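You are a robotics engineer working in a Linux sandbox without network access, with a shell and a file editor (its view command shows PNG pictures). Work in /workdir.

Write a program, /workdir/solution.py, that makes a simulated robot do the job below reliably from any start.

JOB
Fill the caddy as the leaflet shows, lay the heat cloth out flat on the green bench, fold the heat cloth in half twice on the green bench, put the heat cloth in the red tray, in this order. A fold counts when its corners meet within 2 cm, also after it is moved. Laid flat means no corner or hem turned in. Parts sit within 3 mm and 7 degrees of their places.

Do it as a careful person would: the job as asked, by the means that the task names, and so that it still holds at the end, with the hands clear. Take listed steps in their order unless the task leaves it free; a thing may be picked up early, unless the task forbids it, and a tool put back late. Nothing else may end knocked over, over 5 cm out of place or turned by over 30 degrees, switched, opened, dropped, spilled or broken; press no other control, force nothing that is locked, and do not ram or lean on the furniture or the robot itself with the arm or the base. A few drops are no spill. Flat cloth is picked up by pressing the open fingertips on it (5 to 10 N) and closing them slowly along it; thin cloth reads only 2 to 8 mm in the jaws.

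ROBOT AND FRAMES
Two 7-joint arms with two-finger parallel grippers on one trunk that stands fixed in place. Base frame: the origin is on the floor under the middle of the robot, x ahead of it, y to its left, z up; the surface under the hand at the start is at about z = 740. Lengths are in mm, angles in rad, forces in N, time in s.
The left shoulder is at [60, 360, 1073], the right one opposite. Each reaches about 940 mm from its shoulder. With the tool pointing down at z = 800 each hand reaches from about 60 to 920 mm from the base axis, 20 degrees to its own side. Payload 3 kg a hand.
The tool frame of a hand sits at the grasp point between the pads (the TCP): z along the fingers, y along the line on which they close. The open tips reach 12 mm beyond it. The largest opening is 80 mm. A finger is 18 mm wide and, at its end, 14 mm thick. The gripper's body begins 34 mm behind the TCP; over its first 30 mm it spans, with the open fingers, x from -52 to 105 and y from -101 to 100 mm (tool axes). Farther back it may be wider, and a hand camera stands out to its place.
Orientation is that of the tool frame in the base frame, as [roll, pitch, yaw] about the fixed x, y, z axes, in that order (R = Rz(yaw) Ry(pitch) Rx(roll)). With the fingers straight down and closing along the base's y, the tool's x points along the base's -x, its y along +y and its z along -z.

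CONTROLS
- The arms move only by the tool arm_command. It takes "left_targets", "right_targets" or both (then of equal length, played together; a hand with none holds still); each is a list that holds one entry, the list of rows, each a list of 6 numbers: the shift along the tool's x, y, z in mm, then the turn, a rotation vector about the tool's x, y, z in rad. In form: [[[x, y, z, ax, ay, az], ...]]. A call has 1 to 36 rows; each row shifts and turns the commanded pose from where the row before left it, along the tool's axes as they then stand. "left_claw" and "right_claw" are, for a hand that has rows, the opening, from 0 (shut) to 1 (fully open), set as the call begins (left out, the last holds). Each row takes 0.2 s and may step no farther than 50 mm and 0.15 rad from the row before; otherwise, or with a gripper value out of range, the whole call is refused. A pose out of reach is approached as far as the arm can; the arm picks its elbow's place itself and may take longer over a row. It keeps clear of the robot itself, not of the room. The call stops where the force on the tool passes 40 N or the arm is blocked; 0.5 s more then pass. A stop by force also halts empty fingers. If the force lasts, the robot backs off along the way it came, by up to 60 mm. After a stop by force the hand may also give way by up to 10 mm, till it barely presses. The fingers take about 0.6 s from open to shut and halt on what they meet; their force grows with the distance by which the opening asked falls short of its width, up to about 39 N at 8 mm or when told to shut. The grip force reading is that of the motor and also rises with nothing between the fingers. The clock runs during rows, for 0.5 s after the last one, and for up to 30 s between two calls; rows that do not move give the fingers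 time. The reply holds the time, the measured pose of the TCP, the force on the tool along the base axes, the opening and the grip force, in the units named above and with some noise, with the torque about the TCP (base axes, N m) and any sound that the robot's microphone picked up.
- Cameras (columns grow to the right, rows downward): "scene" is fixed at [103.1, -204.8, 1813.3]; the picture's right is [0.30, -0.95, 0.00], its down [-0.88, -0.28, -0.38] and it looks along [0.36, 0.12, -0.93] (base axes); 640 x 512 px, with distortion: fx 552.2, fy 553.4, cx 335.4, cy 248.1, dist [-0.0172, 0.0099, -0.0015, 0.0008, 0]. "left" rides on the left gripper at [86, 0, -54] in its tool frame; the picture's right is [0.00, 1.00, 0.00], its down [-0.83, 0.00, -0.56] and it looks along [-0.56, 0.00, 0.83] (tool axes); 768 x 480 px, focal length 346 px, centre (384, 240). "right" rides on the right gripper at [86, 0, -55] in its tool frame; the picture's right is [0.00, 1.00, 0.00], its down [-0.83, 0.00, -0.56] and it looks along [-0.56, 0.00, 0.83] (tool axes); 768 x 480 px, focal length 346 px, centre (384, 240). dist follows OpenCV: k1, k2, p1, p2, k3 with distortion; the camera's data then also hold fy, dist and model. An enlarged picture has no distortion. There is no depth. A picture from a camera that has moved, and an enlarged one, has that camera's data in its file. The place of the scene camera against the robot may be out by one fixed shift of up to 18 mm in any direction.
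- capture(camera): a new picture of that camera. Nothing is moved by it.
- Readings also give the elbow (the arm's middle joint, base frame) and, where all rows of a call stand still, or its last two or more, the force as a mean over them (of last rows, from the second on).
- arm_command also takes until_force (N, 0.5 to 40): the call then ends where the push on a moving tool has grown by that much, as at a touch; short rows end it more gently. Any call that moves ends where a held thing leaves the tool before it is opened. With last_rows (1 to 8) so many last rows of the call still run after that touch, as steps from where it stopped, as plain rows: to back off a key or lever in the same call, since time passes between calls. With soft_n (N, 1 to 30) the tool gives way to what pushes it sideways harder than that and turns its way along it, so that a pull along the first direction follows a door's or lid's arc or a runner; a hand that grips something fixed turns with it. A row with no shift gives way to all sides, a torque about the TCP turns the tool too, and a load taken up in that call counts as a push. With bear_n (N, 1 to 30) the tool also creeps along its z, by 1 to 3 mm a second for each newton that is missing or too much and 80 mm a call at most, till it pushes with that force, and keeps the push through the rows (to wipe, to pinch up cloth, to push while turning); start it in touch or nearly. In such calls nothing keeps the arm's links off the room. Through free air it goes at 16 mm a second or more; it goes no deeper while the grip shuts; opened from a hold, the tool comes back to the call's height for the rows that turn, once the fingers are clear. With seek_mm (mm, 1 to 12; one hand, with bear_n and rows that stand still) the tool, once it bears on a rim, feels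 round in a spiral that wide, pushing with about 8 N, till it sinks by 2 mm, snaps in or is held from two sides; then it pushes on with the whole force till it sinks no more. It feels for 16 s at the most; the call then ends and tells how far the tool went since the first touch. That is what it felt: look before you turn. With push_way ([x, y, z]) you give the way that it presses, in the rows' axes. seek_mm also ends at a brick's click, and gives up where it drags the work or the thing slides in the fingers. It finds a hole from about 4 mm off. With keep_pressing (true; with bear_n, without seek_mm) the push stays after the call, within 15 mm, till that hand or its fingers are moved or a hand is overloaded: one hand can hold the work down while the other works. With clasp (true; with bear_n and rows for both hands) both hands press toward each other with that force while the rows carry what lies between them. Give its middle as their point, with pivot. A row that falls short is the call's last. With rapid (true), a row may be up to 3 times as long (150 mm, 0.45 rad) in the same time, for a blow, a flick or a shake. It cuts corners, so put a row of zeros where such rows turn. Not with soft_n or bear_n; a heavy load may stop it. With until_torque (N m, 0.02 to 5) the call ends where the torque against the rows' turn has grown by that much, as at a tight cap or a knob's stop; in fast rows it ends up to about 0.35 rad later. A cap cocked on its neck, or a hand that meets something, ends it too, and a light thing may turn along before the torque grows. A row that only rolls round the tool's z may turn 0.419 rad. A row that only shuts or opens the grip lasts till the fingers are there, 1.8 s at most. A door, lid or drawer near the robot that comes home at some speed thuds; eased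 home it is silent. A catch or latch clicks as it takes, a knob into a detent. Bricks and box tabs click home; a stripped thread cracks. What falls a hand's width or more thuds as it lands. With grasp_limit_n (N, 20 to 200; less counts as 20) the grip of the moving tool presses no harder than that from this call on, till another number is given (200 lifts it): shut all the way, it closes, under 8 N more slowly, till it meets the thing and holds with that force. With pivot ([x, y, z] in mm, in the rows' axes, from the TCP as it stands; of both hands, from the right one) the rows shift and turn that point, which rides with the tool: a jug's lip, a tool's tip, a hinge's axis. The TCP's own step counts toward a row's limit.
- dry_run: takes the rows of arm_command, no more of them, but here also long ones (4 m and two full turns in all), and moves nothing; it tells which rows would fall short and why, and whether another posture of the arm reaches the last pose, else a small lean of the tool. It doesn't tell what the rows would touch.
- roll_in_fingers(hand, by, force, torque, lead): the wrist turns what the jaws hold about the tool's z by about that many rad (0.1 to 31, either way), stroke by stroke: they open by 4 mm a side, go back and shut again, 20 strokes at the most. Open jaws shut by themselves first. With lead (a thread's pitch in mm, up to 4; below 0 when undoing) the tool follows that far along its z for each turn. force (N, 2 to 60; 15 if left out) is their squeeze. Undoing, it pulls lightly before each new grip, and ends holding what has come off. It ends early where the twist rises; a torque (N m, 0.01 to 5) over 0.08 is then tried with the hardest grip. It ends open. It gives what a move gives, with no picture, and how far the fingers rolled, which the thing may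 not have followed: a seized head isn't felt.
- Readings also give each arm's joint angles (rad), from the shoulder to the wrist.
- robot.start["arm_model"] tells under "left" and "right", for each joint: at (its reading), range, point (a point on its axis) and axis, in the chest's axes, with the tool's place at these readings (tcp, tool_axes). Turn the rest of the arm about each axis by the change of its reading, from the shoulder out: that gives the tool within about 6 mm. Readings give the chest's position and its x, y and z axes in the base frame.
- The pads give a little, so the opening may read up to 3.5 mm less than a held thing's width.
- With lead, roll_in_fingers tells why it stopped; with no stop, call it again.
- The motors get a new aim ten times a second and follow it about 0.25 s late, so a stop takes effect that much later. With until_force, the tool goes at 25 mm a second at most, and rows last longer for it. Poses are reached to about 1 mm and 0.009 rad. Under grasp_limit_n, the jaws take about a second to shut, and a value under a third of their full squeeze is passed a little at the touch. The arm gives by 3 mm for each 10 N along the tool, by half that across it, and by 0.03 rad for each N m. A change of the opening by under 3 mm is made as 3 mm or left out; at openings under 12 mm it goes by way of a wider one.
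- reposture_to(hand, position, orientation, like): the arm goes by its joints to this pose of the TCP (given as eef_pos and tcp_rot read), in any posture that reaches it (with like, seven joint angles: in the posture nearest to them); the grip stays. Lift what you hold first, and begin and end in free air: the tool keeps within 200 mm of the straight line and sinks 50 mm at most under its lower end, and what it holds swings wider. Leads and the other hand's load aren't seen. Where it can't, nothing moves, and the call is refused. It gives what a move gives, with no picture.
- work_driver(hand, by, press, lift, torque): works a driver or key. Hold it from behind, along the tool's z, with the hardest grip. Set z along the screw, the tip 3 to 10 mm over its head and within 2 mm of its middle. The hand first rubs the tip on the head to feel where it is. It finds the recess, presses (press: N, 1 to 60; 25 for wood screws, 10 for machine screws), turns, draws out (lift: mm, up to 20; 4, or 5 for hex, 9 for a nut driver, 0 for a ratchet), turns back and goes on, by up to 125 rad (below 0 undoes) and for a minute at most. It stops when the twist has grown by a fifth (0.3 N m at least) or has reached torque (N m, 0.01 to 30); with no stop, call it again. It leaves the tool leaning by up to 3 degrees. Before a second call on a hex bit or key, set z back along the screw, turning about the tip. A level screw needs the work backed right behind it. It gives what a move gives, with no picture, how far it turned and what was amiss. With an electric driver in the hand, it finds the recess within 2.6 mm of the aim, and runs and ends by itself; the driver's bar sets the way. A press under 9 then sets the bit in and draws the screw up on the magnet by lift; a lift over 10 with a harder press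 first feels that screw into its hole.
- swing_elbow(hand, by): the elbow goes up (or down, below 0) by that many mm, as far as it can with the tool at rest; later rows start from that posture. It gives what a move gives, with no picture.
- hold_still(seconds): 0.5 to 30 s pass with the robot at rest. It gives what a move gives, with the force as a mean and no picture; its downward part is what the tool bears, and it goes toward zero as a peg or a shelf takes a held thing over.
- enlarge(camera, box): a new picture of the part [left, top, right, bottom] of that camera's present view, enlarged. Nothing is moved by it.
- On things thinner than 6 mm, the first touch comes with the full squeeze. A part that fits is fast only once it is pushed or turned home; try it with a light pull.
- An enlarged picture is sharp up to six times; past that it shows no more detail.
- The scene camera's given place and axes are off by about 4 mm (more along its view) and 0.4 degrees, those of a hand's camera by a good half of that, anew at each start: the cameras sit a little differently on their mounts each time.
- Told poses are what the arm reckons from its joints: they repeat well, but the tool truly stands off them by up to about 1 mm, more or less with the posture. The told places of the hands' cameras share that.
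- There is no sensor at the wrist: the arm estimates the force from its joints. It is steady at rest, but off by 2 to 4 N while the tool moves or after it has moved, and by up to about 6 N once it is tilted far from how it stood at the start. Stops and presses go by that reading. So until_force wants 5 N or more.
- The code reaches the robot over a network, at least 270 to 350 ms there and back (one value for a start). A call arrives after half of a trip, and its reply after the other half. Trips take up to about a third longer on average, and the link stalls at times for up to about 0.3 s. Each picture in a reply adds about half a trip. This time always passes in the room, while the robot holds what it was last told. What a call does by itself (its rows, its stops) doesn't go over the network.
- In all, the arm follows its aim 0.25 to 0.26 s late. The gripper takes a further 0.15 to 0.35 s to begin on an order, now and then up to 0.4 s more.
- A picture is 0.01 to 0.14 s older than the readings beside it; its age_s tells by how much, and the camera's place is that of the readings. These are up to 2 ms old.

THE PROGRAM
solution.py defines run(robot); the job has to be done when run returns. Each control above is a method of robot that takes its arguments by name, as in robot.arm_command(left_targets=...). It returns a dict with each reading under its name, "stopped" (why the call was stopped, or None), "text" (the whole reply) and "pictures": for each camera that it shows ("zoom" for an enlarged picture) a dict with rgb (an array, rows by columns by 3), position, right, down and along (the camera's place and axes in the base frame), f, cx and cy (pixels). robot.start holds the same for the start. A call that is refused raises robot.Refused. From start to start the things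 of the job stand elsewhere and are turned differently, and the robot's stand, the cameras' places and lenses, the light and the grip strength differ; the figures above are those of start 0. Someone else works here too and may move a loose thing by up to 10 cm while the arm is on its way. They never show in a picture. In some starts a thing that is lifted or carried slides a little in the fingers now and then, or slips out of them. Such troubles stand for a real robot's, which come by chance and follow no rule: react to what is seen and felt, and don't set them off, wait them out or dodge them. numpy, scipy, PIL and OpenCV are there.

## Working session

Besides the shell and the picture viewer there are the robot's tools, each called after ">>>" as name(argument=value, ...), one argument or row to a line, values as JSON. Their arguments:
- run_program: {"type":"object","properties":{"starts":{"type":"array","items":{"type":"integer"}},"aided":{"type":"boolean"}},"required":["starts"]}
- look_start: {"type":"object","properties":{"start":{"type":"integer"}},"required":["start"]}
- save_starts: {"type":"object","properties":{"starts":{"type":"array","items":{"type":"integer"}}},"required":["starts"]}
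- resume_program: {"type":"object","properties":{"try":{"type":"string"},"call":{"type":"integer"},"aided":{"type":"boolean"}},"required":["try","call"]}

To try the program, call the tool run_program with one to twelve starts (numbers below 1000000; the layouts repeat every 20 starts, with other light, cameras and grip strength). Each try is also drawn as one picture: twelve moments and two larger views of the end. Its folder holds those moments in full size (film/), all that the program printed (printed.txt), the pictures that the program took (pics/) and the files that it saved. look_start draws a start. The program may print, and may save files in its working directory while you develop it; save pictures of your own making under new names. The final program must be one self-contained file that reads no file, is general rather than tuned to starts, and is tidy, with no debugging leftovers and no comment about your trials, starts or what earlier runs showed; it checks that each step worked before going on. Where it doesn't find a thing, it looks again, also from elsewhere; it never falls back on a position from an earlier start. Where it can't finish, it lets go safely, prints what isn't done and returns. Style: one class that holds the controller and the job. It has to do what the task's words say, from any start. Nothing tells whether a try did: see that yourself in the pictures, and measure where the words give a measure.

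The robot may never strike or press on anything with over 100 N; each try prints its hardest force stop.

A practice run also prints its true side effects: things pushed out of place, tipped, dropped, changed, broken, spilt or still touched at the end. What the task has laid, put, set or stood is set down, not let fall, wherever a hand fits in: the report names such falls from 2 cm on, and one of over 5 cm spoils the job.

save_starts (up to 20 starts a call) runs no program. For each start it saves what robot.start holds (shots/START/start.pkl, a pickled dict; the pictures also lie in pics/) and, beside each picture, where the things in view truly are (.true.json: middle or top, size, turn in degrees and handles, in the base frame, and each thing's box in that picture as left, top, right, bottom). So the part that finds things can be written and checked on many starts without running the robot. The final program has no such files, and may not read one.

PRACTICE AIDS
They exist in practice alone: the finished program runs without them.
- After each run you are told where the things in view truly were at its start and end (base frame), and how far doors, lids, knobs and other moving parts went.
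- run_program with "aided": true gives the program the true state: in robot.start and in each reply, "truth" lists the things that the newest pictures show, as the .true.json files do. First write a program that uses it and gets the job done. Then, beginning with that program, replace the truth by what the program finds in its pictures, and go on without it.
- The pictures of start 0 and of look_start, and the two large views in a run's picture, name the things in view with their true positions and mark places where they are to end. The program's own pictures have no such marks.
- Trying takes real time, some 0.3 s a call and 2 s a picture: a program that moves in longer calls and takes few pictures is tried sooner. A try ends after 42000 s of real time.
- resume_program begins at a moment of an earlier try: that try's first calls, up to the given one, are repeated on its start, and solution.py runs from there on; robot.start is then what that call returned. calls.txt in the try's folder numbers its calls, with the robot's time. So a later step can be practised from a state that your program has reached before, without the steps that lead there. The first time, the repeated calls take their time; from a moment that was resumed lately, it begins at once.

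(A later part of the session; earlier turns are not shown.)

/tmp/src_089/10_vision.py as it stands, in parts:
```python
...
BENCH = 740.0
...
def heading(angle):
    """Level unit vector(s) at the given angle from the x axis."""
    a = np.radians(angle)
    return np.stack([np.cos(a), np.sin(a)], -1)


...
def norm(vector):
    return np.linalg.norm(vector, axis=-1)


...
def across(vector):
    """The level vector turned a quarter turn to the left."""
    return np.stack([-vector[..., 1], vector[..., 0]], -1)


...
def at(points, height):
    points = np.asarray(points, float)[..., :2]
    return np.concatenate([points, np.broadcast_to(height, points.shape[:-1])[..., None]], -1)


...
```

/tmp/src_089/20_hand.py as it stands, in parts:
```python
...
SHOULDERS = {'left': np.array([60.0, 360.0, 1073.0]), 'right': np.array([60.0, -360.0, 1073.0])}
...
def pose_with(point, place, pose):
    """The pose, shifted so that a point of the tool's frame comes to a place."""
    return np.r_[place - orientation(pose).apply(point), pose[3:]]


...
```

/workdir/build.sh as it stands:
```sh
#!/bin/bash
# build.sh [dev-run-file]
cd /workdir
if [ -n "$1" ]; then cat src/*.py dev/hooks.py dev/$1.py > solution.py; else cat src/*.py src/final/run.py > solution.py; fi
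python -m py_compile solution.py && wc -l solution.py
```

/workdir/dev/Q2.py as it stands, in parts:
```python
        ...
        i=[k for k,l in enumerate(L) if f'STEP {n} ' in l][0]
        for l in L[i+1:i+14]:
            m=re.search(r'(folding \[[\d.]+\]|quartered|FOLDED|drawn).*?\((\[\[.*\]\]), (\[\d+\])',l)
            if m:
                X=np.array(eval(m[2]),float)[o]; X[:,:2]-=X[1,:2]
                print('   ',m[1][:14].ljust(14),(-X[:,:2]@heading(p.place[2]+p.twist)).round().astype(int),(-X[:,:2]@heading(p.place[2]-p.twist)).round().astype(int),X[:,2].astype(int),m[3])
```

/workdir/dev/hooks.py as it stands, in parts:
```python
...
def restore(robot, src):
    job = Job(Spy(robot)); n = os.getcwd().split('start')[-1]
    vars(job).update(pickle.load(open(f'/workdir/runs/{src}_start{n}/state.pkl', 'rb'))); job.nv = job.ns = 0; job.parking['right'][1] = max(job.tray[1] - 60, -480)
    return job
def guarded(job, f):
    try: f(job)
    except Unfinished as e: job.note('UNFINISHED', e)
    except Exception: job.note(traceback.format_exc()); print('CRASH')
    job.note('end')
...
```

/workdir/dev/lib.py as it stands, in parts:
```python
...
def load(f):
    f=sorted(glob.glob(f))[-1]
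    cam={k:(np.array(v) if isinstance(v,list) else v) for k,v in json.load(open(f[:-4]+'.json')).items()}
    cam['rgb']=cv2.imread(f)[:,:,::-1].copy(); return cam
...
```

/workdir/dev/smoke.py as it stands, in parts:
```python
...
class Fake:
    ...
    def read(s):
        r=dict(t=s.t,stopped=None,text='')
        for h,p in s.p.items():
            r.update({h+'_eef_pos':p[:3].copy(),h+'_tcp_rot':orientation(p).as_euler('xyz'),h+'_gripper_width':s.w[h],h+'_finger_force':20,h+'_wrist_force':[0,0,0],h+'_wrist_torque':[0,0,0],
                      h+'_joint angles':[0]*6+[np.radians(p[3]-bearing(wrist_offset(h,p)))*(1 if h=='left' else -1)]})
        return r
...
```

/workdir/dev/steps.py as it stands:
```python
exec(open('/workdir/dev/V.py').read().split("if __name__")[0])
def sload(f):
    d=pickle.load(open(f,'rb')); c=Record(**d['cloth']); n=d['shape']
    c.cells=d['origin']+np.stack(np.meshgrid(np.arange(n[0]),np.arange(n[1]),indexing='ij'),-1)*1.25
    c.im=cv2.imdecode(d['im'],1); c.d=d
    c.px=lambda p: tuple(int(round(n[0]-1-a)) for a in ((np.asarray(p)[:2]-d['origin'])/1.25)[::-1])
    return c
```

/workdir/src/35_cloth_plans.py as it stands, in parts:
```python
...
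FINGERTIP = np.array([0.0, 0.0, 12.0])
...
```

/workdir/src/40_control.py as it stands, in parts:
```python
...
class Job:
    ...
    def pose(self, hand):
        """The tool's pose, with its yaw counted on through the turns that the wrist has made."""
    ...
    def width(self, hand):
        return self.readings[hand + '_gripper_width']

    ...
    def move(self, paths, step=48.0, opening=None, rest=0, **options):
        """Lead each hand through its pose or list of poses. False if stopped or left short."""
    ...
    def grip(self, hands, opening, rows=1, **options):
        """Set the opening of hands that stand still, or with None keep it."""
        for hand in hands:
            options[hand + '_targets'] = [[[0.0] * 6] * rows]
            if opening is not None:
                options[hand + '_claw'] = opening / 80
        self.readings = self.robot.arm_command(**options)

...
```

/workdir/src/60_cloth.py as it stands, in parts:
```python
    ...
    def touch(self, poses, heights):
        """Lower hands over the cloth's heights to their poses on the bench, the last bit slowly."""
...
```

View /workdir/v/m1.png

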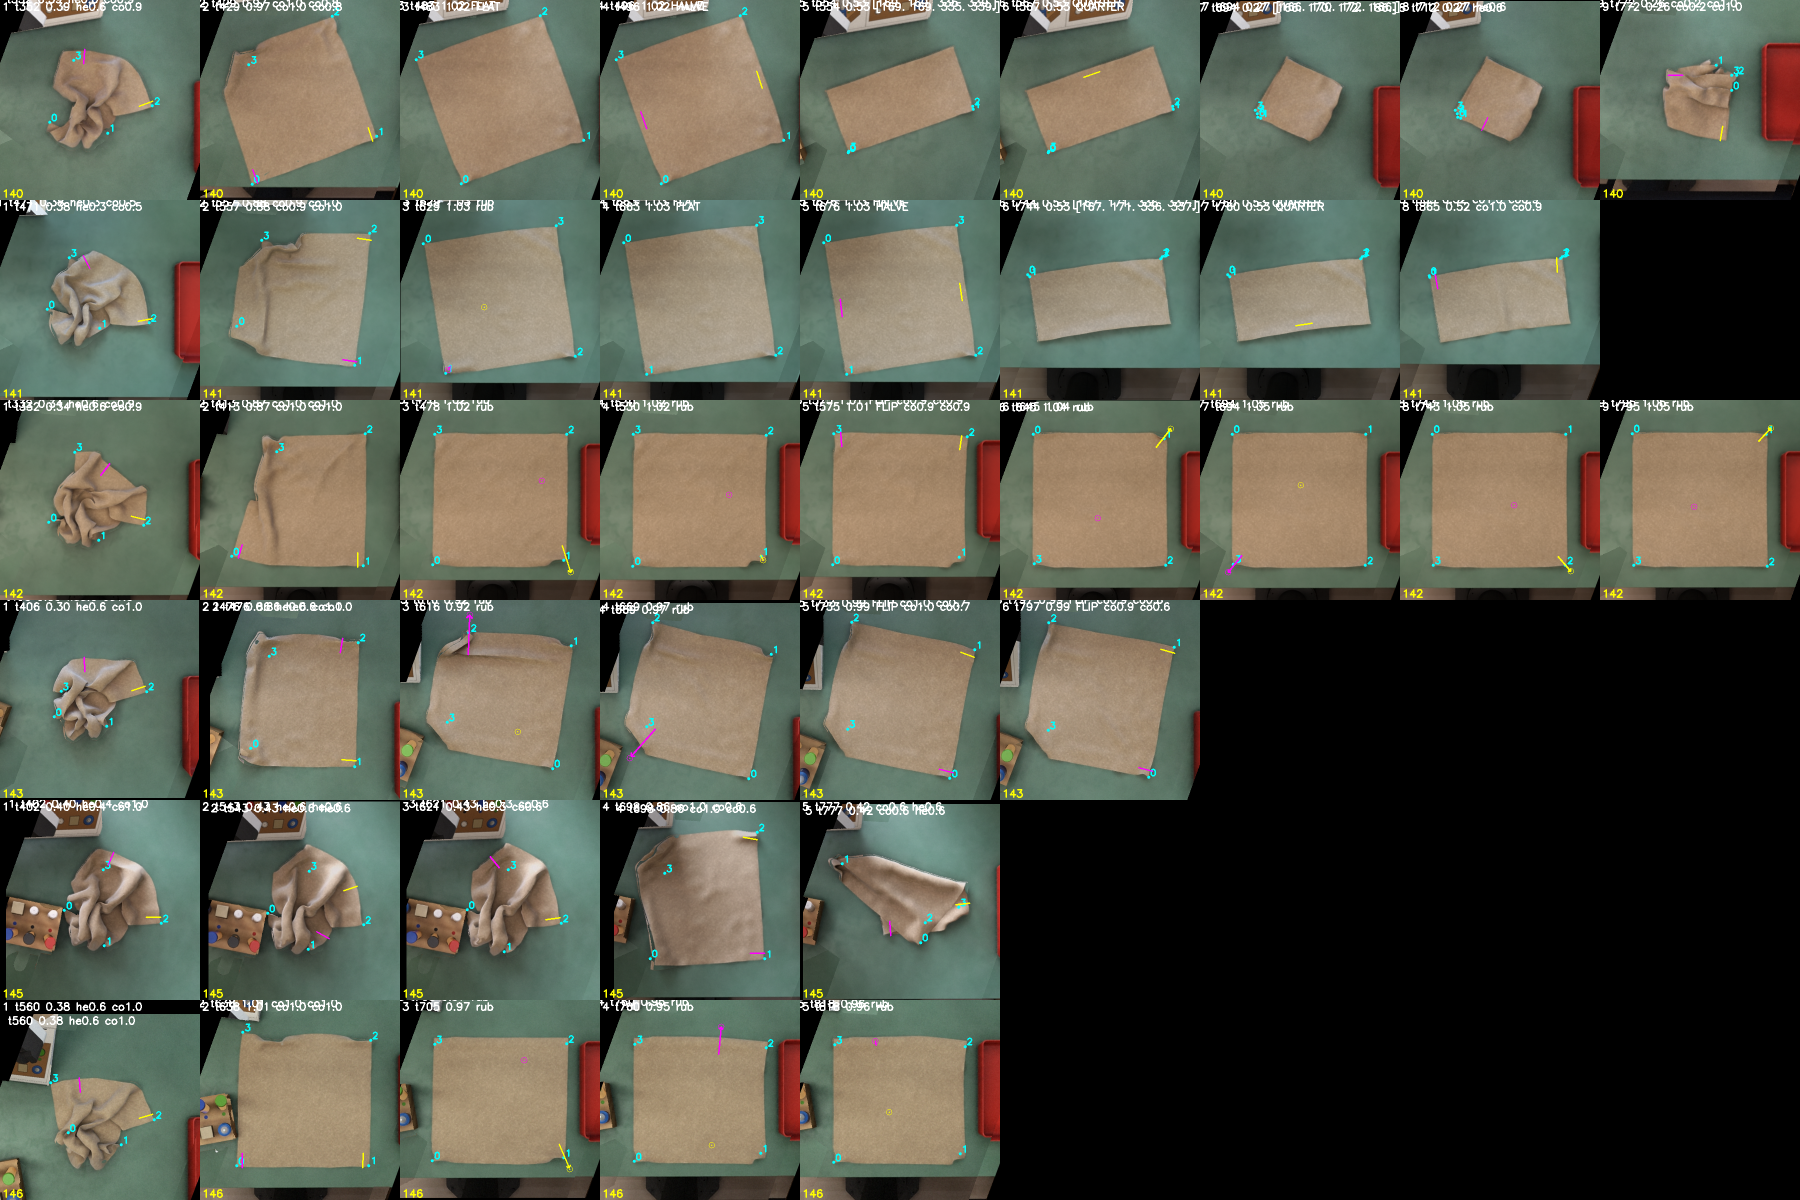

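View /workdir/v/m.png

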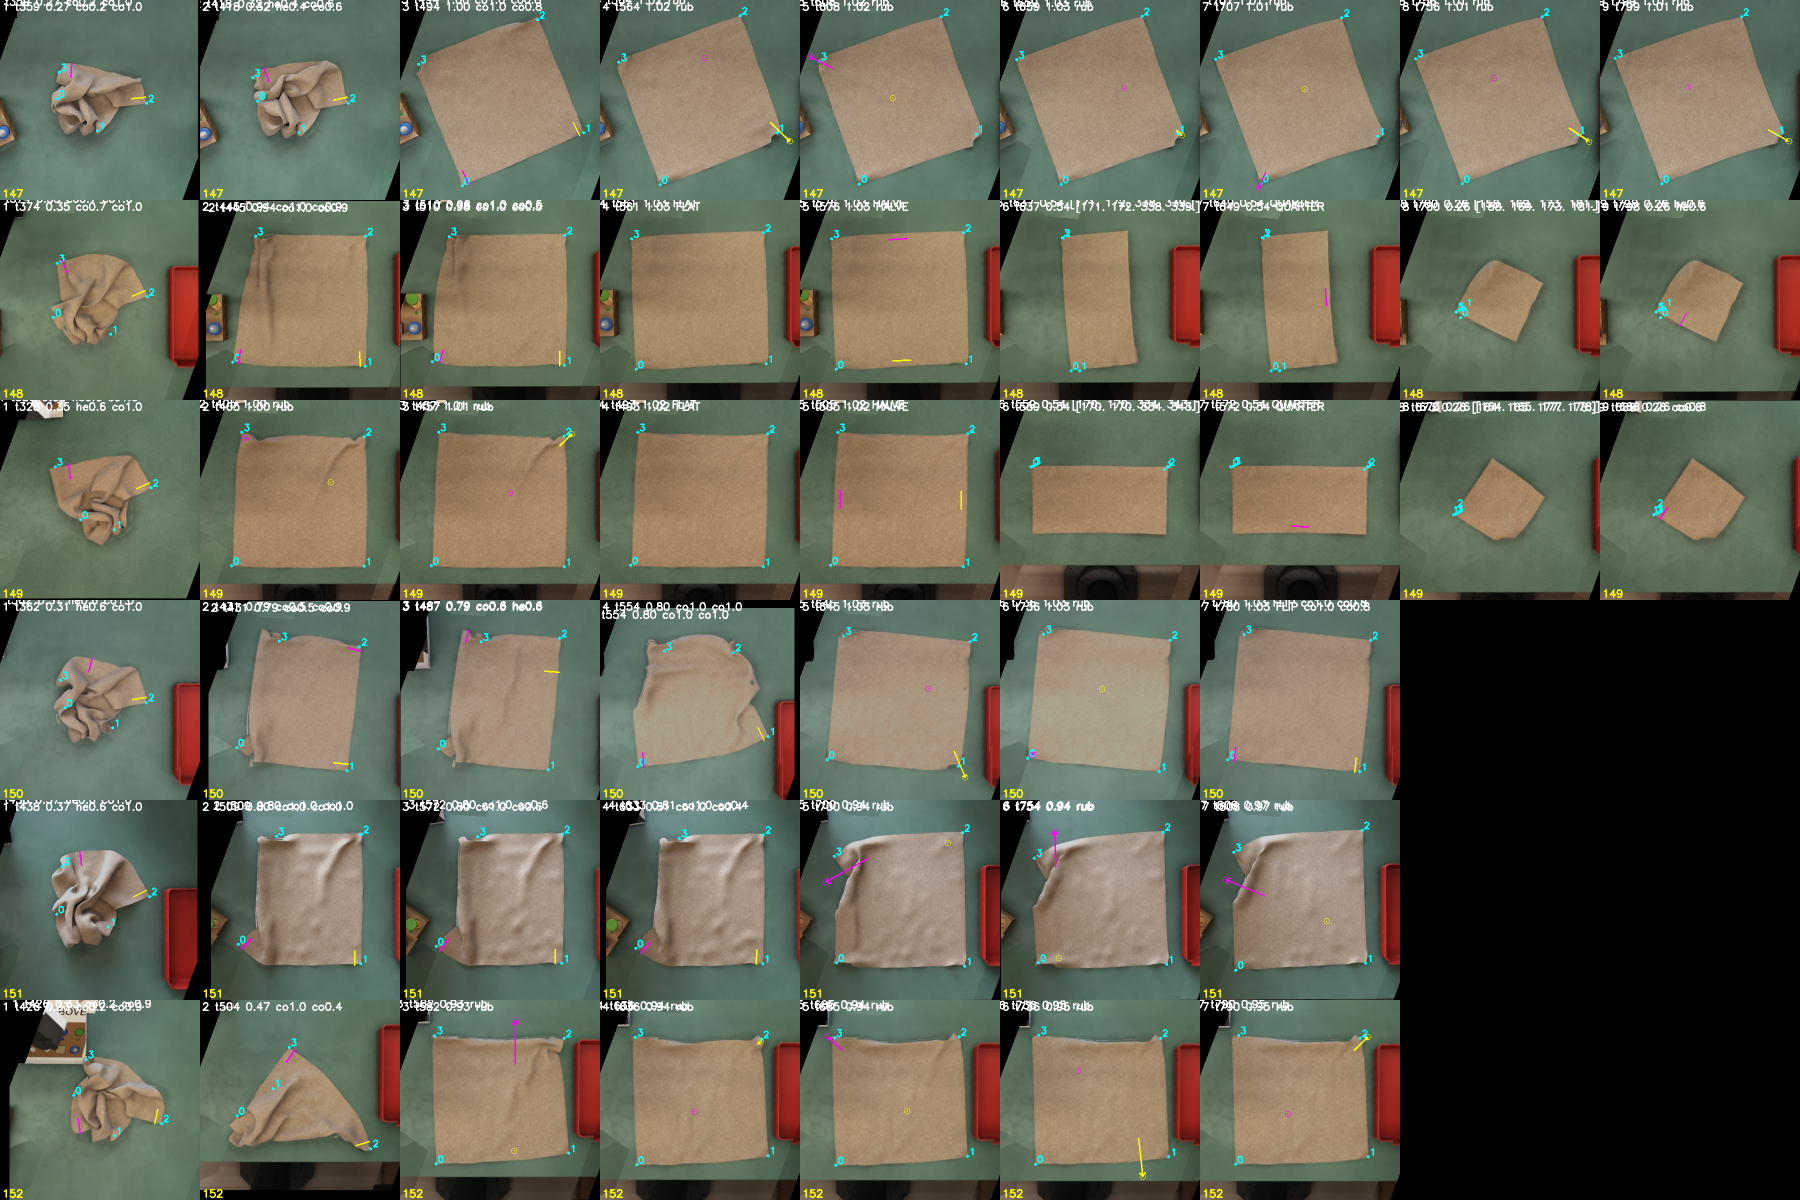

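```bash
cd /workdir && cat > dev/Q3.py <<'E'
# Q3.py GLOB: like Q2, with the re-lays
import sys,re; s=open('/workdir/dev/Q2.py').read().replace("L[i+1:i+14]","L[i+1:i+34]").replace(r"(folding \[[\d.]+\]|quartered|FOLDED|drawn)",r"(RELAY [^(]*|quartered|FOLDED|drawn)").replace("m[1][:14].ljust(14)","m[1][:34].ljust(34)"); exec(s)
E
python dev/Q3.py '097*'; python dev/A1.py '097*'; grep -h "FOLDED" runs/097*/log.txt | cut -c1-250; grep -h "pinch\|kinds" runs/097_start{141,145,148,151}/log.txt | cut -c1-150
```

```text
097_start140 6 ['right'] tw -45.0 pitch 22.0 half [[167, 159, 162, 166], [162, 164, -166, -168], [7, 0, 1, 3]]
    RELAY natural                      [-18   0   4  -8] [ 7  0  2 15] [1 2 5 5] [23]
    RELAY {'veer': 25} laid 3.2        [-15   0   8  -1] [11  0 -9 11] [0 2 6 4] [31]
    RELAY {'veer': 25} bent 3.2        [-15   0   8  -1] [ 11   0 -10  11] [0 2 6 4] [32]
    RELAY {'yaw': 20} laid 3.2         [-18   0  14   2] [ 8  0 -9  5] [1 2 4 6] [36]
    RELAY {'yaw': 20} bent 3.2         [-17   0  14   2] [  9   0 -10   4] [1 3 4 6] [36]
    RELAY {'yaw': -20} laid 3.2        [-15   0  10  -7] [ 2  0 -6  5] [0 3 7 6] [27]
    RELAY {'yaw': -20} bent 3.2        [-15   0   9  -7] [ 3  0 -6  6] [0 3 6 6] [26]
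    RELAY {} laid 3.2                  [-15   0   7  -6] [ 5  0 -5  7] [0 3 6 6] [25]
    RELAY {} bent 3.2                  [-14   0   7  -6] [ 7  0 -6  7] [0 3 6 6] [26]
    quartered                          [-14   0   7  -6] [ 6  0 -5  7] [0 3 6 6] [25]
    FOLDED                             [-14   0   7  -6] [ 6  0 -5  7] [0 3 6 6] [25]
097_start141 7 ['right'] tw -45.0 pitch 22.0 half [[167, 161, 164, 161], [172, 167, -167, -163], [1, 0, 0, 8]]
097_start148 7 ['left'] tw -45.0 pitch 22.0 half [[168, 147, 161, 164], [172, 174, -161, -162], [0, 0, 1, 7]]
    RELAY natural                      [-15   0  15   2] [33  0 22 32] [ 0  0  4 10] [36]
    RELAY {'pitch': -20} laid 3.6      [-11   0  15  10] [26  0 19 21] [ 0  0  6 12] [28]
    RELAY {'pitch': -20} bent 3.6      [-11   0  15  10] [27  0 19 21] [ 0  0  6 11] [29]
    RELAY {'lean': 25} laid 3.4        [-4  0 14 15] [24  0 21 19] [ 2  0  7 13] [27]
    RELAY {'lean': 25} bent 3.4        [-2  0 15 15] [24  0 22 19] [ 1  0  7 12] [27]
    RELAY {'twist': 30} laid 3.4       [-5  0 10 11] [26  0 20 18] [ 1  0  6 12] [27]
    RELAY {'twist': 30} bent 3.4       [-2  0 14 13] [26  0 18 16] [ 1  0  4 11] [26]
    RELAY {} laid 3.4                  [-4  0 12 13] [27  0 20 18] [ 1  0  8 13] [27]
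    RELAY {} bent 3.4                  [-4  0 13 14] [27  0 20 18] [ 1  0  7 13] [27]
    quartered                          [-4  0 12 13] [27  0 21 19] [ 1  0  7 13] [27]
    FOLDED                             [-4  0 12 13] [27  0 21 19] [ 1  0  7 13] [27]
097_start149 7 ['left'] tw 45.0 pitch -22.0 half [[167, 161, 164, 167], [168, 160, -174, -168], [2, 0, 0, 2]]
    RELAY natural                      [-22   0   5 -10] [12  0 10 15] [0 0 1 4] [27]
    RELAY {'veer': 25} laid 3.4        [-10   0   7  -1] [15  0  3  8] [1 2 3 6] [21]
    RELAY {'veer': 25} bent 3.4        [-9  0  7 -1] [14  0  2  6] [1 2 4 7] [20]
    RELAY {'yaw': 20} laid 3.4         [-14   0   6   5] [13  0  3 -1] [1 1 2 4] [24]
    RELAY {'yaw': 20} bent 3.1         [-14   0   6   5] [13  0  3 -1] [1 1 2 4] [24]
    RELAY {} laid 3.1                  [-12   0   6   1] [8 0 4 0] [1 2 3 5] [19]
    RELAY {} bent 3.1                  [-12   0   5   2] [8 0 4 1] [1 2 3 5] [18]
    quartered                          [-12   0   5   0] [8 0 4 1] [1 2 3 5] [18]
    FOLDED                             [-12   0   5   0] [8 0 4 1] [1 2 3 5] [18]
140 4 l e= -0.7 in=12.7 len=331 p=  0 y= -71 | r e= -2.1 in= 7.8 len=330 p=  0 y= 109 z [0 1 4 0] [r,755.8,2.2,43.0,l,756.3,2.2,42.9] [5, 11]
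141 5 l e=  1.5 in=15.3 len=334 p=  0 y= -82 | r e=  2.5 in=13.6 len=330 p=  0 y=  98 z [0 0 7 5] [r,755.9,2.7,14.3,l,754.9,2.3,41.2] [7, 10]
148 5 l e= -0.5 in= 9.0 len=330 p=  0 y=-178 | r e=  2.2 in=15.0 len=325 p=  0 y=   2 z [0 0 0 5] [r,755.2,2.4,34.0,l,755.2,2.4,28.5] [7, 21]
149 5 l e=  0.3 in=15.1 len=333 p=  0 y= -91 | r e=  0.7 in=10.3 len=332 p=  0 y=  89 z [0 0 0 0] [r,755.9,2.5,39.9,l,754.9,2.5,40.0] [7, 11]
[554] FOLDED 330.0 [169.   169.25 335.38 339.32] [0.79 3.35 0.36 2.92] [6.0, 9.0, 9.0, 9.0] ('', [5, 11])
[694] FOLDED 165.0 [165.71 170.01 172.08 185.85] [18.07  9.19  4.38 14.96] [19.0, 17.0, 19.0, 6.0] ([[0, 0, 6], [-3, -7, 0], [9, 2, 3], [17, 6, 6]], [25])
[744] FOLDED 330.0 [167.13 170.6  336.06 337.09] [1.04 1.46 5.12 2.85] [10.0, 9.0, 5.0, 4.0] ('', [7, 10])
[637] FOLDED 330.0 [171.3  171.77 338.12 338.52] [6.28 4.17 1.35 4.64] [5.0, 13.0, 12.0, 7.0] ('', [7, 21])
[780] FOLDED 165.0 [157.66 168.5  172.88 180.59] [ 4.53  4.2  20.27  9.53] [15.0, 15.0, 31.0, 10.0] ([[0, 0, 1], [25, -10, 0], [13, 11, 7], [15, 11, 13]], [27])
[559] FOLDED 330.0 [169.61 170.33 334.33 342.56] [2.79 1.16 5.74 0.78] [7.0, 5.0, 3.0, 4.0] ('', [7, 10])
[673] FOLDED 165.0 [163.93 164.82 176.89 178.47] [30.98  4.43  4.79  7.86] [21.0, 13.0, 17.0, 6.0] ([[0, 0, 3], [2, -6, 2], [17, -5, 1], [2, -5, 5]], [18])
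[471] kinds {'right': 'corner', 'left': 'hem'}
[487] pinch [('right', (754.3), 1.9, 40.8), ('left', (754.7), 3.0, 41.1)]
[557] kinds {'left': 'corner', 'right': 'corner'}
[574] pinch [('left', (754.5), 2.3, 41.1), ('right', (754.3), 1.9, 41.4)]
[697] pinch [('right', (755.9), 2.7, 14.3), ('left', (754.9), 2.3, 41.2)]
[772] pinch [('right', (758.5), 3.0, 41.1)]
[794] pinch [('right', (757.6), 3.0, 40.6)]
[817] pinch [('right', (758.2), 3.0, 40.4)]
[865] kinds {'right': 'corner', 'left': 'corner'}
[882] pinch [('right', (755.7), 8.7, 20.8), ('left', (755.6), 3.0, 41.5)]
[402] kinds {'right': 'corner', 'left': 'hem'}
[414] pinch [('right', (755.8), 0.0, 25.3), ('left', (754.1), 2.0, 32.3)]
[543] kinds {'left': 'hem', 'right': 'hem'}
[559] pinch [('left', (757.7), 2.2, 13.0), ('right', (755.3), 0.0, 24.9)]
[621] kinds {'right': 'corner', 'left': 'hem'}
[639] pinch [('right', (754.4), 2.5, 32.0), ('left', (756.8), 2.8, 6.7)]
[640] pinch [('right', (754.4), 2.5, 32.2), ('left', (756.9), 2.8, 6.6)]
[698] kinds {'left': 'corner', 'right': 'corner'}
[709] pinch [('left', (754.7), 2.5, 31.6), ('right', (759.0), 4.8, 32.2)]
[777] kinds {'left': 'corner', 'right': 'hem'}
[793] pinch [('left', (758.1), 3.1, 32.3), ('right', (755.0), 2.8, 10.8)]
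[374] kinds {'right': 'corner', 'left': 'corner'}
[386] pinch [('right', (754.5), 2.6, 33.6), ('left', (755.1), 3.4, 33.9)]
[445] kinds {'left': 'corner', 'right': 'corner'}
[458] pinch [('left', (755.9), 2.4, 33.8), ('right', (757.1), 0.0, 24.5)]
[510] kinds {'left': 'corner', 'right': 'corner'}
[522] pinch [('left', (754.5), 2.4, 33.9), ('right', (755.9), 1.8, 33.7)]
[588] pinch [('right', (755.2), 2.4, 34.0), ('left', (755.2), 2.4, 28.5)]
[663] pinch [('left', (756.8), 3.8, 32.1)]
[798] kinds {'left': 'hem'}
[810] pinch [('left', (758.2), 3.4, 33.4)]
[438] kinds {'right': 'corner', 'left': 'hem'}
[450] pinch [('right', (753.9), 2.5, 41.0), ('left', (754.3), 2.3, 41.4)]
[509] kinds {'left': 'corner', 'right': 'corner'}
[521] pinch [('left', (757.5), 2.3, 41.2), ('right', (757.1), 0.0, 30.5)]
[572] kinds {'left': 'corner', 'right': 'corner'}
[586] pinch [('left', (758.1), 2.3, 41.1), ('right', (756.8), 0.0, 31.8)]
[633] kinds {'left': 'corner', 'right': 'corner'}
[645] pinch [('left', (757.1), 2.3, 41.2), ('right', (754.6), 2.3, 41.3)]
```

```bash
cd /workdir && sed -n '/STEP 7/,$p' runs/097_start141/log.txt | cut -c1-260; ls runs/097_start141/film | tail -4; echo; sed -n '/STEP 1 /,/STEP 4 /p' runs/097_start145/log.txt | cut -c1-300; grep -h "taut\|hanging\|laid\| lay " runs/097_start{142,146,147,150}/log.txt | cut -c1-200
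```

```text
[760] STEP 7 [[553.0, 111.0, 742.0], [548.0, 106.0, 741.0], [597.0, -225.0, 741.0], [593.0, -221.0, 749.0]] {'right': (([424., -80., 755., 188.,  22.,   0.]), 42)}
[760] quarter to [ 610. -130.  -75.] lead 97.85 right [423.59 -80.06 754.53 187.85  22.     0.  ] [ 638.17 -214.65  758.53  -30.     22.      0.  ]
[772] pinch [('right', (758.5), 3.0, 41.1)]
[794] pinch [('right', (757.6), 3.0, 40.6)]
[817] pinch [('right', (758.2), 3.0, 40.4)]
[850] cloth (([483.38, -71.12]), (0.5201015840220385))
[850] square [530. -60.   5.] 36.25 [ 539. -435.    0.]
[865] STEP 8 [[541.0, 108.0, 742.0], [538.0, 106.0, 741.0], [589.0, -225.0, 741.0], [585.0, -221.0, 749.0]] {'right': (([ 569., -212.,  753.,   92.,    0.,    2.]), 36), 'left': (([527.,  89., 753., -81.,   0.,  -2.]), 36)}
[865] kinds {'right': 'corner', 'left': 'corner'}
[882] pinch [('right', (755.7), 8.7, 20.8), ('left', (755.6), 3.0, 41.5)]
[886] hanging (([529.8, -61.4]), (5.398379460812436), (284.86347607231085)) [(3.0, ([ 0.2, -1.7, -0.2])), (8.7, ([-1.4,  1.4, -1.1]))]
[889] taut 308.36 [(3.0, ([ 0.1, -3.4, -1. ])), (8.7, ([-1.3,  2.8, -1.6]))]
[889] lay 1 147 380
[898] laid [3.0, 8.7]
[903] ATTEMPT 1
[903] square [530. -60.   5.] 36.25 [ 539. -435.    0.]
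[922] UNFINISHED dev time limit
[922] end
08_704s.png
09_723s.png
10_830s.png
11_922s.png

[402] STEP 1 [[559.0, 71.0, 750.0], [470.0, -29.0, 741.0], [527.0, -171.0, 741.0], [660.0, -26.0, 741.0]] {'right': (([ 542., -152.,  753.,    1.,    0.,    2.]), 36), 'left': (([ 688.,  -45.,  753., -112.,    0.,   -2.]), 36)}
[402] kinds {'right': 'corner', 'left': 'hem'}
[414] pinch [('right', (755.8), 0.0, 25.3), ('left', (754.1), 2.0, 32.3)]
[448] cloth (([588.89, -35.43]), (0.4339703856749311))
[448] flaws [(([ 683., -121.]), 142, 25, 14, 'T', 0), (([454., 101.]), 77, 35, 35, '', 0), (([732., -24.]), 72, 6, 8, '', 0), (([455.,  -9.]), 60, 49, 37, 'T', 0), (([725., -48.]), 40, 4, 5, '', 0), (([ 555., -162.]), 28, 8, 6, '', 0), (([665.,  54.]), 1, 15, 14, 'T', 0), (([582., 147.]), 80, 1, -1,
[455] can_follow no
[455] can_follow no
[455] can_follow no
[455] can_follow no
[462] move (['stopped in row 12 (left hand): the arm was blocked (arm near the other arm); the commanded pose is now the measured one'], [('left', ([506., -14., 991.,  -7.,   1.,   2.]), ([ 544., -147.,  880.,    4.,    0.,    2.])), ('right', ([ 626., -148.,  989.,   53.,   -5.,    2.]), ([712., -3
[471] can_follow no
[471] can_follow no
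[476] move (['stopped in row 12 (left hand): the arm was blocked (arm near the other arm); the commanded pose is now the measured one'], [('left', ([536., -21., 989.,  -4., -11.,   2.]), ([ 581., -144.,  880.,    8.,  -16.,    2.])), ('right', ([ 627., -158.,  990.,   51.,    1.,    1.]), ([701., -6
[484] can_follow no
[488] move (['stopped in row 12 (left hand): the arm was blocked (arm near the other arm); the commanded pose is now the measured one'], [('left', ([538., -15., 985.,  -4.,  -5.,   2.]), ([ 583., -144.,  880.,    8.,   -8.,    2.])), ('right', ([ 638., -153.,  988.,   59.,   -5.,    1.]), ([712., -4
[500] move (['stopped in row 12 (left hand): the arm was blocked (arm near the other arm); the commanded pose is now the measured one'], [('left', ([546., -10., 986.,  -2., -11.,   2.]), ([ 594., -142.,  880.,   11.,  -16.,    2.])), ('right', ([ 640., -158.,  986.,   54.,   -5.,    2.]), ([712., -3
[509] can_follow no
[513] move (['stopped in row 12 (left hand): the arm was blocked (arm near the other arm); the commanded pose is now the measured one'], [('left', ([512., -26., 986.,  -6.,   1.,   2.]), ([ 544., -147.,  880.,    4.,    0.,    2.])), ('right', ([ 608., -189.,  991.,   47.,    6.,    2.]), ([682., -9
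[522] can_follow no
[522] can_follow no
[526] move (['stopped in row 11 (left hand): the force on the tool passed its limit at 81 N (the readings are from after the stop) (hand on the other arm); the commanded pose is now the measured one'], [('left', ([544.,   3., 997.,  -2., -17.,   2.]), ([ 605., -140.,  880.,   14.,  -24.,    2.])), (
[534] can_follow no
[534] can_follow no
[543] STEP 2 [[560.0, 73.0, 748.0], [470.0, -29.0, 741.0], [532.0, -167.0, 741.0], [666.0, -31.0, 741.0]] {'left': (([503., -65., 755., -28., -16.,   2.]), 36), 'right': (([ 622., -135.,  753.,  198.,    0.,   -2.]), 36)}
[543] kinds {'left': 'hem', 'right': 'hem'}
[559] pinch [('left', (757.7), 2.2, 13.0), ('right', (755.3), 0.0, 24.9)]
[594] cloth (([586.44, -31.36]), (0.43328168044077137))
[594] flaws [(([ 684., -119.]), 135, 23, 15, 'T', 0), (([458., 101.]), 108, 35, 35, '', 0), (([732., -25.]), 75, 4, 7, '', 0), (([449.,   2.]), 67, 39, 33, 'T', 0), (([ 560., -156.]), 29, 5, 4, '', 0), (([657.,  60.]), 3, 11, 9, 'T', 0)]
[602] can_follow no
[602] can_follow no
[606] move (['stopped in row 12 (left hand): the arm was blocked (arm near the other arm); the commanded pose is now the measured one'], [('left', ([511., -28., 987.,  -3.,   0.,   2.]), ([ 544., -143.,  880.,    8.,    0.,    2.])), ('right', ([ 634., -146.,  988.,   53.,   -5.,    2.]), ([707., -4
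[615] can_follow no
[615] can_follow no
[615] can_follow no
[621] STEP 3 [[566.0, 72.0, 744.0], [462.0, -21.0, 741.0], [533.0, -163.0, 741.0], [666.0, -31.0, 741.0]] {'right': (([ 544., -143.,  753.,    8.,    0.,    2.]), 36), 'left': (([682.,   7., 756., -50., -24.,  -2.]), 36)}
[621] kinds {'right': 'corner', 'left': 'hem'}
[639] pinch [('right', (754.4), 2.5, 32.0), ('left', (756.8), 2.8, 6.7)]
[640] pinch [('right', (754.4), 2.5, 32.2), ('left', (756.9), 2.8, 6.6)]
[647] hanging (([ 549.8, -130. ]), (15.04768443201587), (184.11322603224355)) [(2.5, ([ 0.8, -1. ,  1.1])), (2.5, ([-1.6, -0.5,  0.6]))]
[652] taut 263.59 [(2.5, ([ 1.7, -4. ,  0.6])), (2.5, ([-0.5,  3.5, -0.9]))]
[652] lay 1 135 380
[661] laid [2.8, 2.5]
[683] cloth (([565.58, -94.21]), (0.8612258953168044))
[683] flaws [(([661.,  64.]), 60, 23, 23, '', 0), (([489.,  42.]), 45, 19, 23, '', 0), (([696.,  24.]), 41, 25, 31, 'T', 0), (([390.,  23.]), 0, 35, 35, '', 0), (([392.,   0.]), 0, 29, 33, '', 0), (([ 734., -225.]), 11, 12, 13, '', 0)]
[698] STEP 4 [[418.0, 39.0, 741.0], [417.0, -247.0, 741.0], [734.0, -229.0, 743.0], [631.0, 3.0, 741.0]] {'left': (([ 431., -229.,  753.,    0.,    0.,    2.]), 36), 'right': (([ 718., -212.,  753.,  171.,    0.,   -2.]), 36)}
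[351] hanging (([580.3, -19.7]), (-0.07763651009065597), (147.6001355012928)) [(2.3, ([-2. ,  0.9, -1.1])), (2.1, ([-0.4, -1.6, -2.4]))]
[354] taut 185.5 [(2.3, ([-0.7, -2.8, -1.2])), (2.1, ([ 0.7,  0.9, -2. ]))]
[354] lay 1 147 380
[366] laid [2.3, 2.1]
[430] hanging (([580.65, -19.7 ]), (-0.020834827995500405), (275.00001818181755)) [(2.3, ([-1.6,  1.4, -1.9])), (2.3, ([ 0.1, -0.8, -2.1]))]
[432] taut 306.8 [(2.3, ([-1.8, -1.2, -1.8])), (2.3, ([ 1.5,  1.4, -0.3]))]
[432] lay -1 147 380
[441] laid [2.3, 2.3]
[593] hanging (([580.25, -19.55]), (-0.38837072355421753), (280.3064394551077)) [(2.6, ([-1. ,  0. , -1.8])), (2.3, ([ 0.1, -1.4,  0.2]))]
[595] taut 306.3 [(2.6, ([-0.8, -1.3, -2.3])), (2.3, ([-1. ,  0.2, -2. ]))]
[595] lay -1 125 380
[604] laid [2.6, 2.3]
[578] hanging (([480.4, -68.8]), (0.21064529915537378), (163.20110293744955)) [(2.5, ([-0.1, -0.5,  0.4])), (2.5, ([1.4, 1.3, 1.4]))]
[583] taut 234.3 [(2.5, ([-0.1, -3.5,  0.7])), (2.5, ([0.9, 4.4, 0.7]))]
[583] lay 1 147 380
[593] laid [2.5, 2.5]
[656] hanging (([480.45, -70.35]), (0.30552027977201135), (281.3039992605864)) [(2.5, ([-1.4,  0.5,  0.4])), (2.5, ([0.3, 1.7, 1. ]))]
[658] taut 307.1 [(2.5, ([-0.2, -0.8,  0.5])), (2.5, ([1.7, 2.5, 1.4]))]
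[658] lay -1 147 340
[667] laid [2.5, 2.5]
[443] hanging (([ 500.35, -140.6 ]), (20.486675237253223), (174.0052010716921)) [(1.9, ([-0.4, -0.7,  0.3])), (2.9, ([ 0.6, -0.6,  0. ]))]
[449] taut 273.19 [(1.9, ([ 2.1, -2.2,  0.2])), (2.9, ([-0.7,  2.7, -0.2]))]
[449] lay 1 147 380
[458] laid [1.9, 2.9]
[516] hanging (([ 500.2, -139.8]), (20.342821751541322), (283.0542704147033)) [(2.4, ([ 1.1, -0.7, -0.1])), (2.9, ([ 0.7,  2.1, -1.2]))]
[518] taut 307.85 [(2.4, ([ 0.6, -2.5, -1. ])), (2.9, ([0.3, 3.4, 0.3]))]
[518] lay -1 147 380
[527] laid [2.4, 2.9]
[380] hanging (([528.95, -60.35]), (-4.881606236190606), (149.2413481579418)) [(2.2, ([ 1.1,  0.8, -0.7])), (2.4, ([ 1.1, -0.6,  0.5]))]
[384] taut 188.47 [(2.2, ([ 0. , -2.4, -0.8])), (2.4, ([1. , 2.6, 1.1]))]
[384] lay 1 147 380
[392] laid [2.2, 2.4]
[505] hanging (([530.65, -60.25]), (-5.040033491730469), (208.30540079412248)) [(3.1, ([0.7, 0. , 0.2])), (2.4, ([ 1. , -2.3,  1.1]))]
[508] taut 230.76 [(3.1, ([ 0. , -4.2, -0.7])), (2.4, ([0.7, 2.6, 0.6]))]
[508] lay 1 147 380
[517] laid [3.1, 2.4]
[576] hanging (([529.75, -60.15]), (-5.466695567154332), (278.165166762483)) [(2.9, ([ 0.5, -0.4, -0.7])), (2.4, ([-0.7, -0.5,  0.1]))]
[578] taut 307.44 [(2.9, ([ 0.4, -0.2,  0.5])), (2.4, ([ 0.1, -0.8,  0.7]))]
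[578] lay -1 147 380
[588] laid [2.9, 2.4]
[800] hanging (([529.9, -59.7]), (-5.09211512449896), (283.9205522677075)) [(2.6, ([ 0.1,  0.1, -0.7])), (2.4, ([ 1.1, -1. , -0.1]))]
[802] taut 307.07 [(2.6, ([-0.1,  0.3,  0. ])), (2.4, ([-1. ,  0. , -0.1]))]
[802] lay 1 125 380
[811] laid [2.6, 2.4]
```

View /workdir/runs/097_start141/film.png

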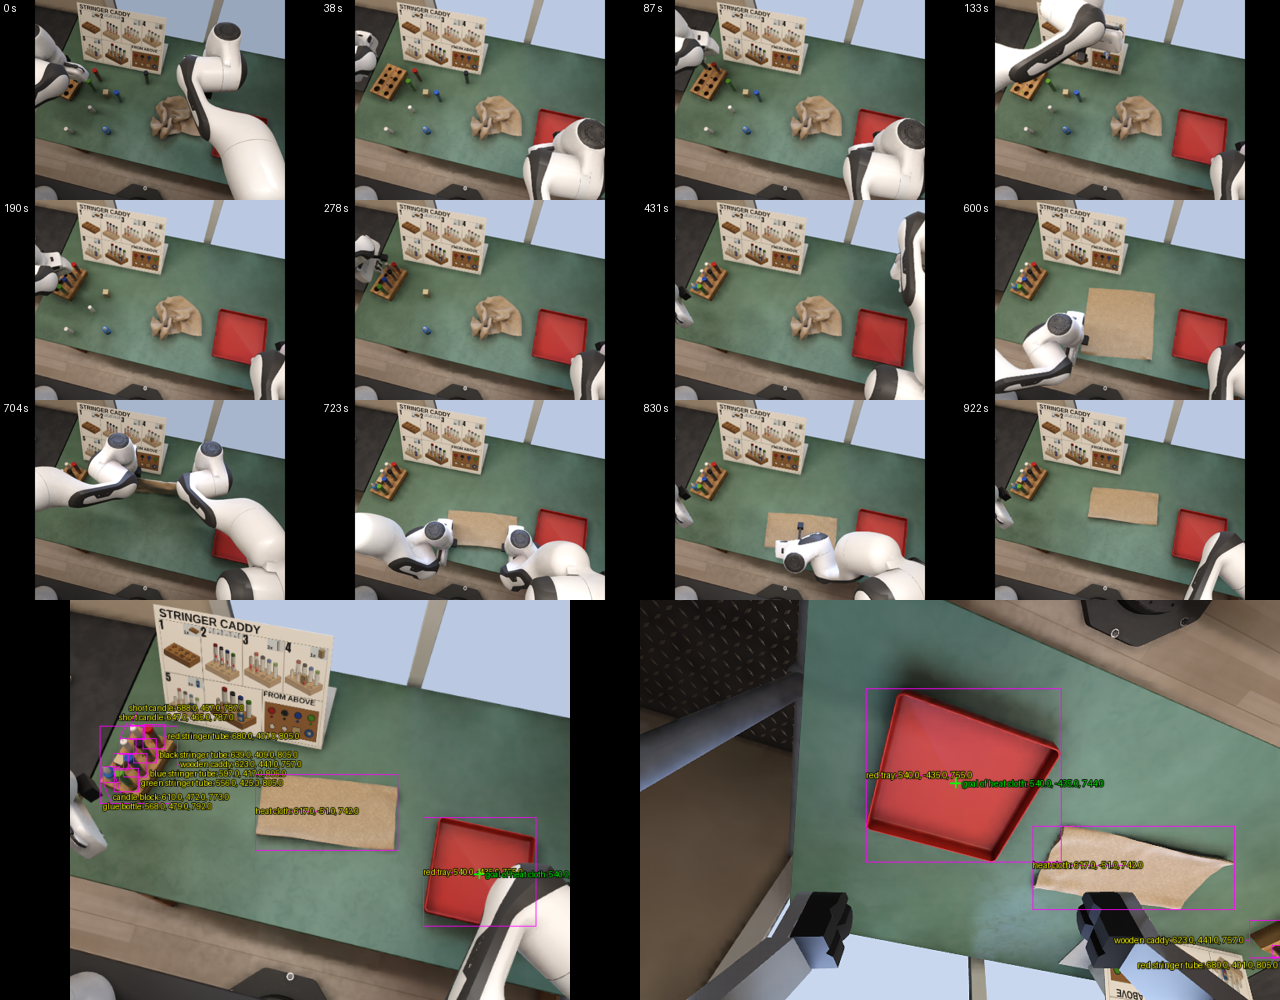

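```bash
cd /workdir && grep "STEP [4-8] " runs/097_start149/log.txt | cut -c1-40; grep "STEP [4-8] " runs/097_start140/log.txt | cut -c1-40; head -3 runs/097_start149/calls.txt | cut -c1-200; awk '{print}' runs/097_start149/calls.txt | grep -n " 5[67][0-9]\.\| 5[67][0-9] " | cut -c1-140 | head -12; grep -n " 56[0-9]\.\| 56[0-9] " runs/097_start140/calls.txt | cut -c1-140 | head -12
```

```text
[493] STEP 4 [[416.0, 191.0, 741.0], [41
[505] STEP 5 [[416.0, 191.0, 741.0], [41
[559] STEP 6 [[616.0, 202.0, 741.0], [61
[572] STEP 7 [[616.0, 202.0, 741.0], [61
[673] STEP 8 [[564.0, 125.0, 744.0], [56
[496] STEP 4 [[277.0, -26.0, 741.0], [38
[554] STEP 5 [[377.0, 60.0, 744.0], [486
[567] STEP 6 [[377.0, 60.0, 744.0], [486
[694] STEP 7 [[479.0, -84.0, 747.0], [47
[712] STEP 8 [[479.0, -84.0, 747.0], [47
1 1.2 s hold_still
2 1.5 s capture
3 1.9 s capture
261:261 561.3 s capture
262:262 567.6 s arm_command
263:263 567.9 s dry_run
264:264 571.7 s arm_command
265:265 574.1 s arm_command
266:266 577.0 s arm_command
267:267 578.4 s arm_command
255:255 561.5 s arm_command
256:256 561.9 s dry_run
257:257 566.6 s arm_command
258:258 569.0 s arm_command
```

```bash
cd /workdir && cat > dev/lab_q.py <<'E'
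def C4(job):
    t = [t for t in job.robot.capture(camera='scene')['truth'] if 'own_corners' in t]
    return np.array(t[0]['own_corners'])
def variant(job, **default):
    lines = open('/workdir/dev/variants.txt').read().strip().split('\n'); open('/workdir/dev/variants.txt', 'w').write('\n'.join(lines[1:]))
    job.note('VARIANT', lines[0]); return Record(**{**default, **eval('dict(' + lines[0] + ')')})
class Q:
    def __init__(s, job, src):
        import glob
        s.job = job; n = os.getcwd().split('start')[-1]
        s.d = next(d for d in (pickle.load(open(f, 'rb')) for f in sorted(glob.glob(f'/workdir/runs/{src}_start{n}/steps/*.pkl'))) if hasattr(d['plan'], 'twist'))
        s.plan = p = s.d['plan']; s.hand, = p.poses; s.pose = p.poses[s.hand]; s.path = p.paths[s.hand]; pi = p.pinches[s.hand]; job.tray = s.d['known']['tray']
        C = C4(job); s.inward = u = heading(pi.along); s.middle = pi.place - 17 * u; s.v = v = -across(u) * np.sign(p.twist)
        R = np.c_[(C[:, :2] - s.middle) @ u, (C[:, :2] - s.middle) @ v, C[:, 2] - 741]; b = np.flatnonzero(R[:, 1] > 0); t = np.flatnonzero(R[:, 1] < 0)
        ib = b[R[b, 2].argmin()]; it = [k for k in t if (k - ib) % 2][0]
        if R[ib, 2] + R[it, 2] > R[:, 2].sum() / 2: ib = b[b != ib][0]; it = t[t != it][0]
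        s.o = [b[b != ib][0], ib, it, t[t != it][0]]; s.half('half')
    def half(s, tag):
        C = C4(s.job)[s.o]; s.job.note(tag, 'in', ((C[:, :2] - s.middle) @ s.inward).round().astype(int), 'side', ((C[:, :2] - s.middle) @ s.v).round().astype(int), 'z', (C[:, 2] - 741).astype(int), [s.job.width(h) for h in SHOULDERS])
    def stack(s, tag, hang=False):
        X = C4(s.job)[s.o]; d = max(norm(a - b) for a, b in combinations(X, 2)); z = X[:, 2] - 741; X = X - X[1]; a, tw = s.plan.place[2], s.plan.twist
        if hang: X = np.c_[X[:, :2] + np.outer(X[:, 2] - X[:, :2] @ heading(a), heading(a)), X[:, 2]]
        s.job.note(tag.ljust(8), (-X[:, :2] @ heading(a + tw)).round().astype(int), (-X[:, :2] @ heading(a - tw)).round().astype(int), z.astype(int), '-' if hang else round(d), s.job.width(s.hand))
    def lay(s, path=None, bend=True):
        j, h = s.job, s.hand; P = s.path if path is None else path
        j.move({h: P[2:4]}, step=25, rest=4); s.stack('hang', True)
        j.move({h: P[4:6]}, step=35); j.move({h: P[6:8]}, step=18)
        if bend: j.move({h: P[8:]}, step=4, rest=3)
        s.stack('laid')
    def relift(s):
        P, u = s.path, heading(s.plan.place[2])
        s.job.move({s.hand: [P[7] + (0, 0, 10, 0, 0, 0), P[7] + np.r_[-u * 60, 130, 0, 0, 0], P[7] + np.r_[-u * 160, 255, 0, 0, 0]]}, step=15)
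    def press(s, pose, shut=0, first=17, force=7, high=10, rise=None):
        j, h = s.job, s.hand; j.touch({h: pose}, {h: high}); j.grip([h], None, rows=3, bear_n=force); p = j.pose(h)
        j.grip([h], first, rows=2, bear_n=force); j.move({h: p + (0, 0, rise or 2 + 0.3 * force, 0, 0, 0)}, step=4, rest=2); j.grip([h], shut, rows=3)
def run(robot):
    guarded(restore(robot, SRC), lambda job: exp(job, Q(job, SRC)))
E
cat > dev/mq.sh <<'E'
#!/bin/bash
cd /workdir; cat dev/lab_q.py - > dev/run_lab2.py; cp dev/run_lab2.py /tmp/lab_$(ls runs | tail -1).py; ./build.sh run_lab2
E
cat > dev/LL.sh <<'E'
#!/bin/bash
cd /workdir; for d in $(ls runs | tail -${1:-1}); do echo "== $d"; grep -v "\] cloth \|\] end\|\] half" runs/$d/log.txt | sed 's/^\[[0-9]*\] //' | cut -c1-${2:-200}; done
E
chmod +x dev/*.sh; dev/mq.sh <<'E'
SRC = '097'
def exp(job, q):
    V = variant(job, shut=0, inset=17, shake=0, regrip=0, pitch=None, first=17); h = q.hand
    shift = np.r_[q.inward * (V.inset - 17), 0, 0, 0, 0]; pose = q.pose + shift
    if V.pitch is not None: pose = pose_with(FINGERTIP, at(q.middle + q.inward * V.inset, BENCH + 9 * abs(np.sin(np.radians(V.pitch)))), np.r_[pose[:4], V.pitch * np.sign(pose[4]), 0])
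    q.press(pose, V.shut, V.first); q.half('pinched')
    if V.regrip:
        p = job.pose(h); job.move({h: p + np.r_[q.inward * 3, V.regrip, 0, 0, 0]}, step=8, rest=1); job.grip([h], 26, rows=3); q.half('opened')
        job.move({h: p + np.r_[q.inward * 6, 4, 0, 0, 0]}, step=6, rest=1); job.grip([h], V.shut, rows=4); q.half('again')
    job.move({h: q.path[:2]}, step=15)
    def shake():
        job.move({h: q.path[2]}, step=25, rest=1); job.move({h: [q.path[2] + (0, 0, z, 0, 0, 0) for z in (40, 0) * 4]}, step=48, rest=2)
    if V.shake: shake()
    q.lay()
    q.relift(); shake(); q.lay()
E
printf 'shut=0\nshut=6\ninset=27\nregrip=35\npitch=0\n' > dev/variants.txt
```

```text
2196 solution.py
```

>>> resume_program(
  try="097_start149",
  call=264,
  aided=true,
)

```text
start 149: the program ran to its end; ended at 627 s after 28 calls; force stops 0; side effects: heat cloth is still touched; picture: runs/098_start149/film.png
truly, at the start (base frame, mm): wooden caddy middle [580.0, 441.0, 757.0], turned 126.0 degrees; green stringer tube middle [741.0, 432.0, 797.0], turned -65.0 degrees; red stringer tube middle [730.0, 391.0, 797.0], turned -91.0 degrees; blue stringer tube middle [643.0, 191.0, 797.0], turned -107.0 degrees; black stringer tube middle [755.0, 119.0, 797.0], turned -72.0 degrees; short candle middle [448.0, 495.0, 779.0], turned -93.0 degrees; short candle middle [440.0, 378.0, 779.0], turned -80.0 degrees; candle block middle [577.0, 227.0, 765.0], turned -7.0 degrees; glue bottle middle [508.0, 84.0, 784.0], turned -35.0 degrees; heat cloth middle [610.0, 59.0, 759.0], its own corners [[569.0, 108.0, 741.0], [542.0, 26.0, 744.0], [646.0, -66.0, 741.0], [699.0, 174.0, 741.0]], 32% lying open; green bench top [720.0, 43.0, 740.0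], turned 90.0 degrees; kit tray top [590.0, -335.0, 744.0], turned -90.0 degrees; red tray middle [590.0, -335.0, 755.0], turned -90.0 degrees
truly, at the end (base frame, mm): wooden caddy middle [581.0, 440.0, 757.0], turned 125.0 degrees; green stringer tube middle [522.0, 475.0, 805.0], turned -65.0 degrees; red stringer tube middle [595.0, 372.0, 805.0], turned -91.0 degrees; blue stringer tube middle [546.0, 442.0, 805.0], turned -108.0 degrees; black stringer tube middle [569.0, 407.0, 805.0], turned -72.0 degrees; short candle middle [614.0, 440.0, 787.0], turned -142.0 degrees; short candle middle [638.0, 406.0, 787.0], turned -78.0 degrees; candle block middle [593.0, 471.0, 773.0], turned 35.0 degrees; glue bottle middle [569.0, 504.0, 792.0], turned 1.0 degrees; heat cloth middle [594.0, 12.0, 747.0], its own corners [[566.0, 125.0, 743.0], [569.0, 118.0, 741.0], [591.0, 119.0, 742.0], [573.0, 121.0, 746.0]], 24% lying open; green bench top [720.0, 43.0, 740.0], turned 90.0 degrees; kit tray top [590.0, -335.0, 744.0], turned -90.0 degrees; red tray middle [590.0, -335.0, 755.0], turned -90.0 degrees
```

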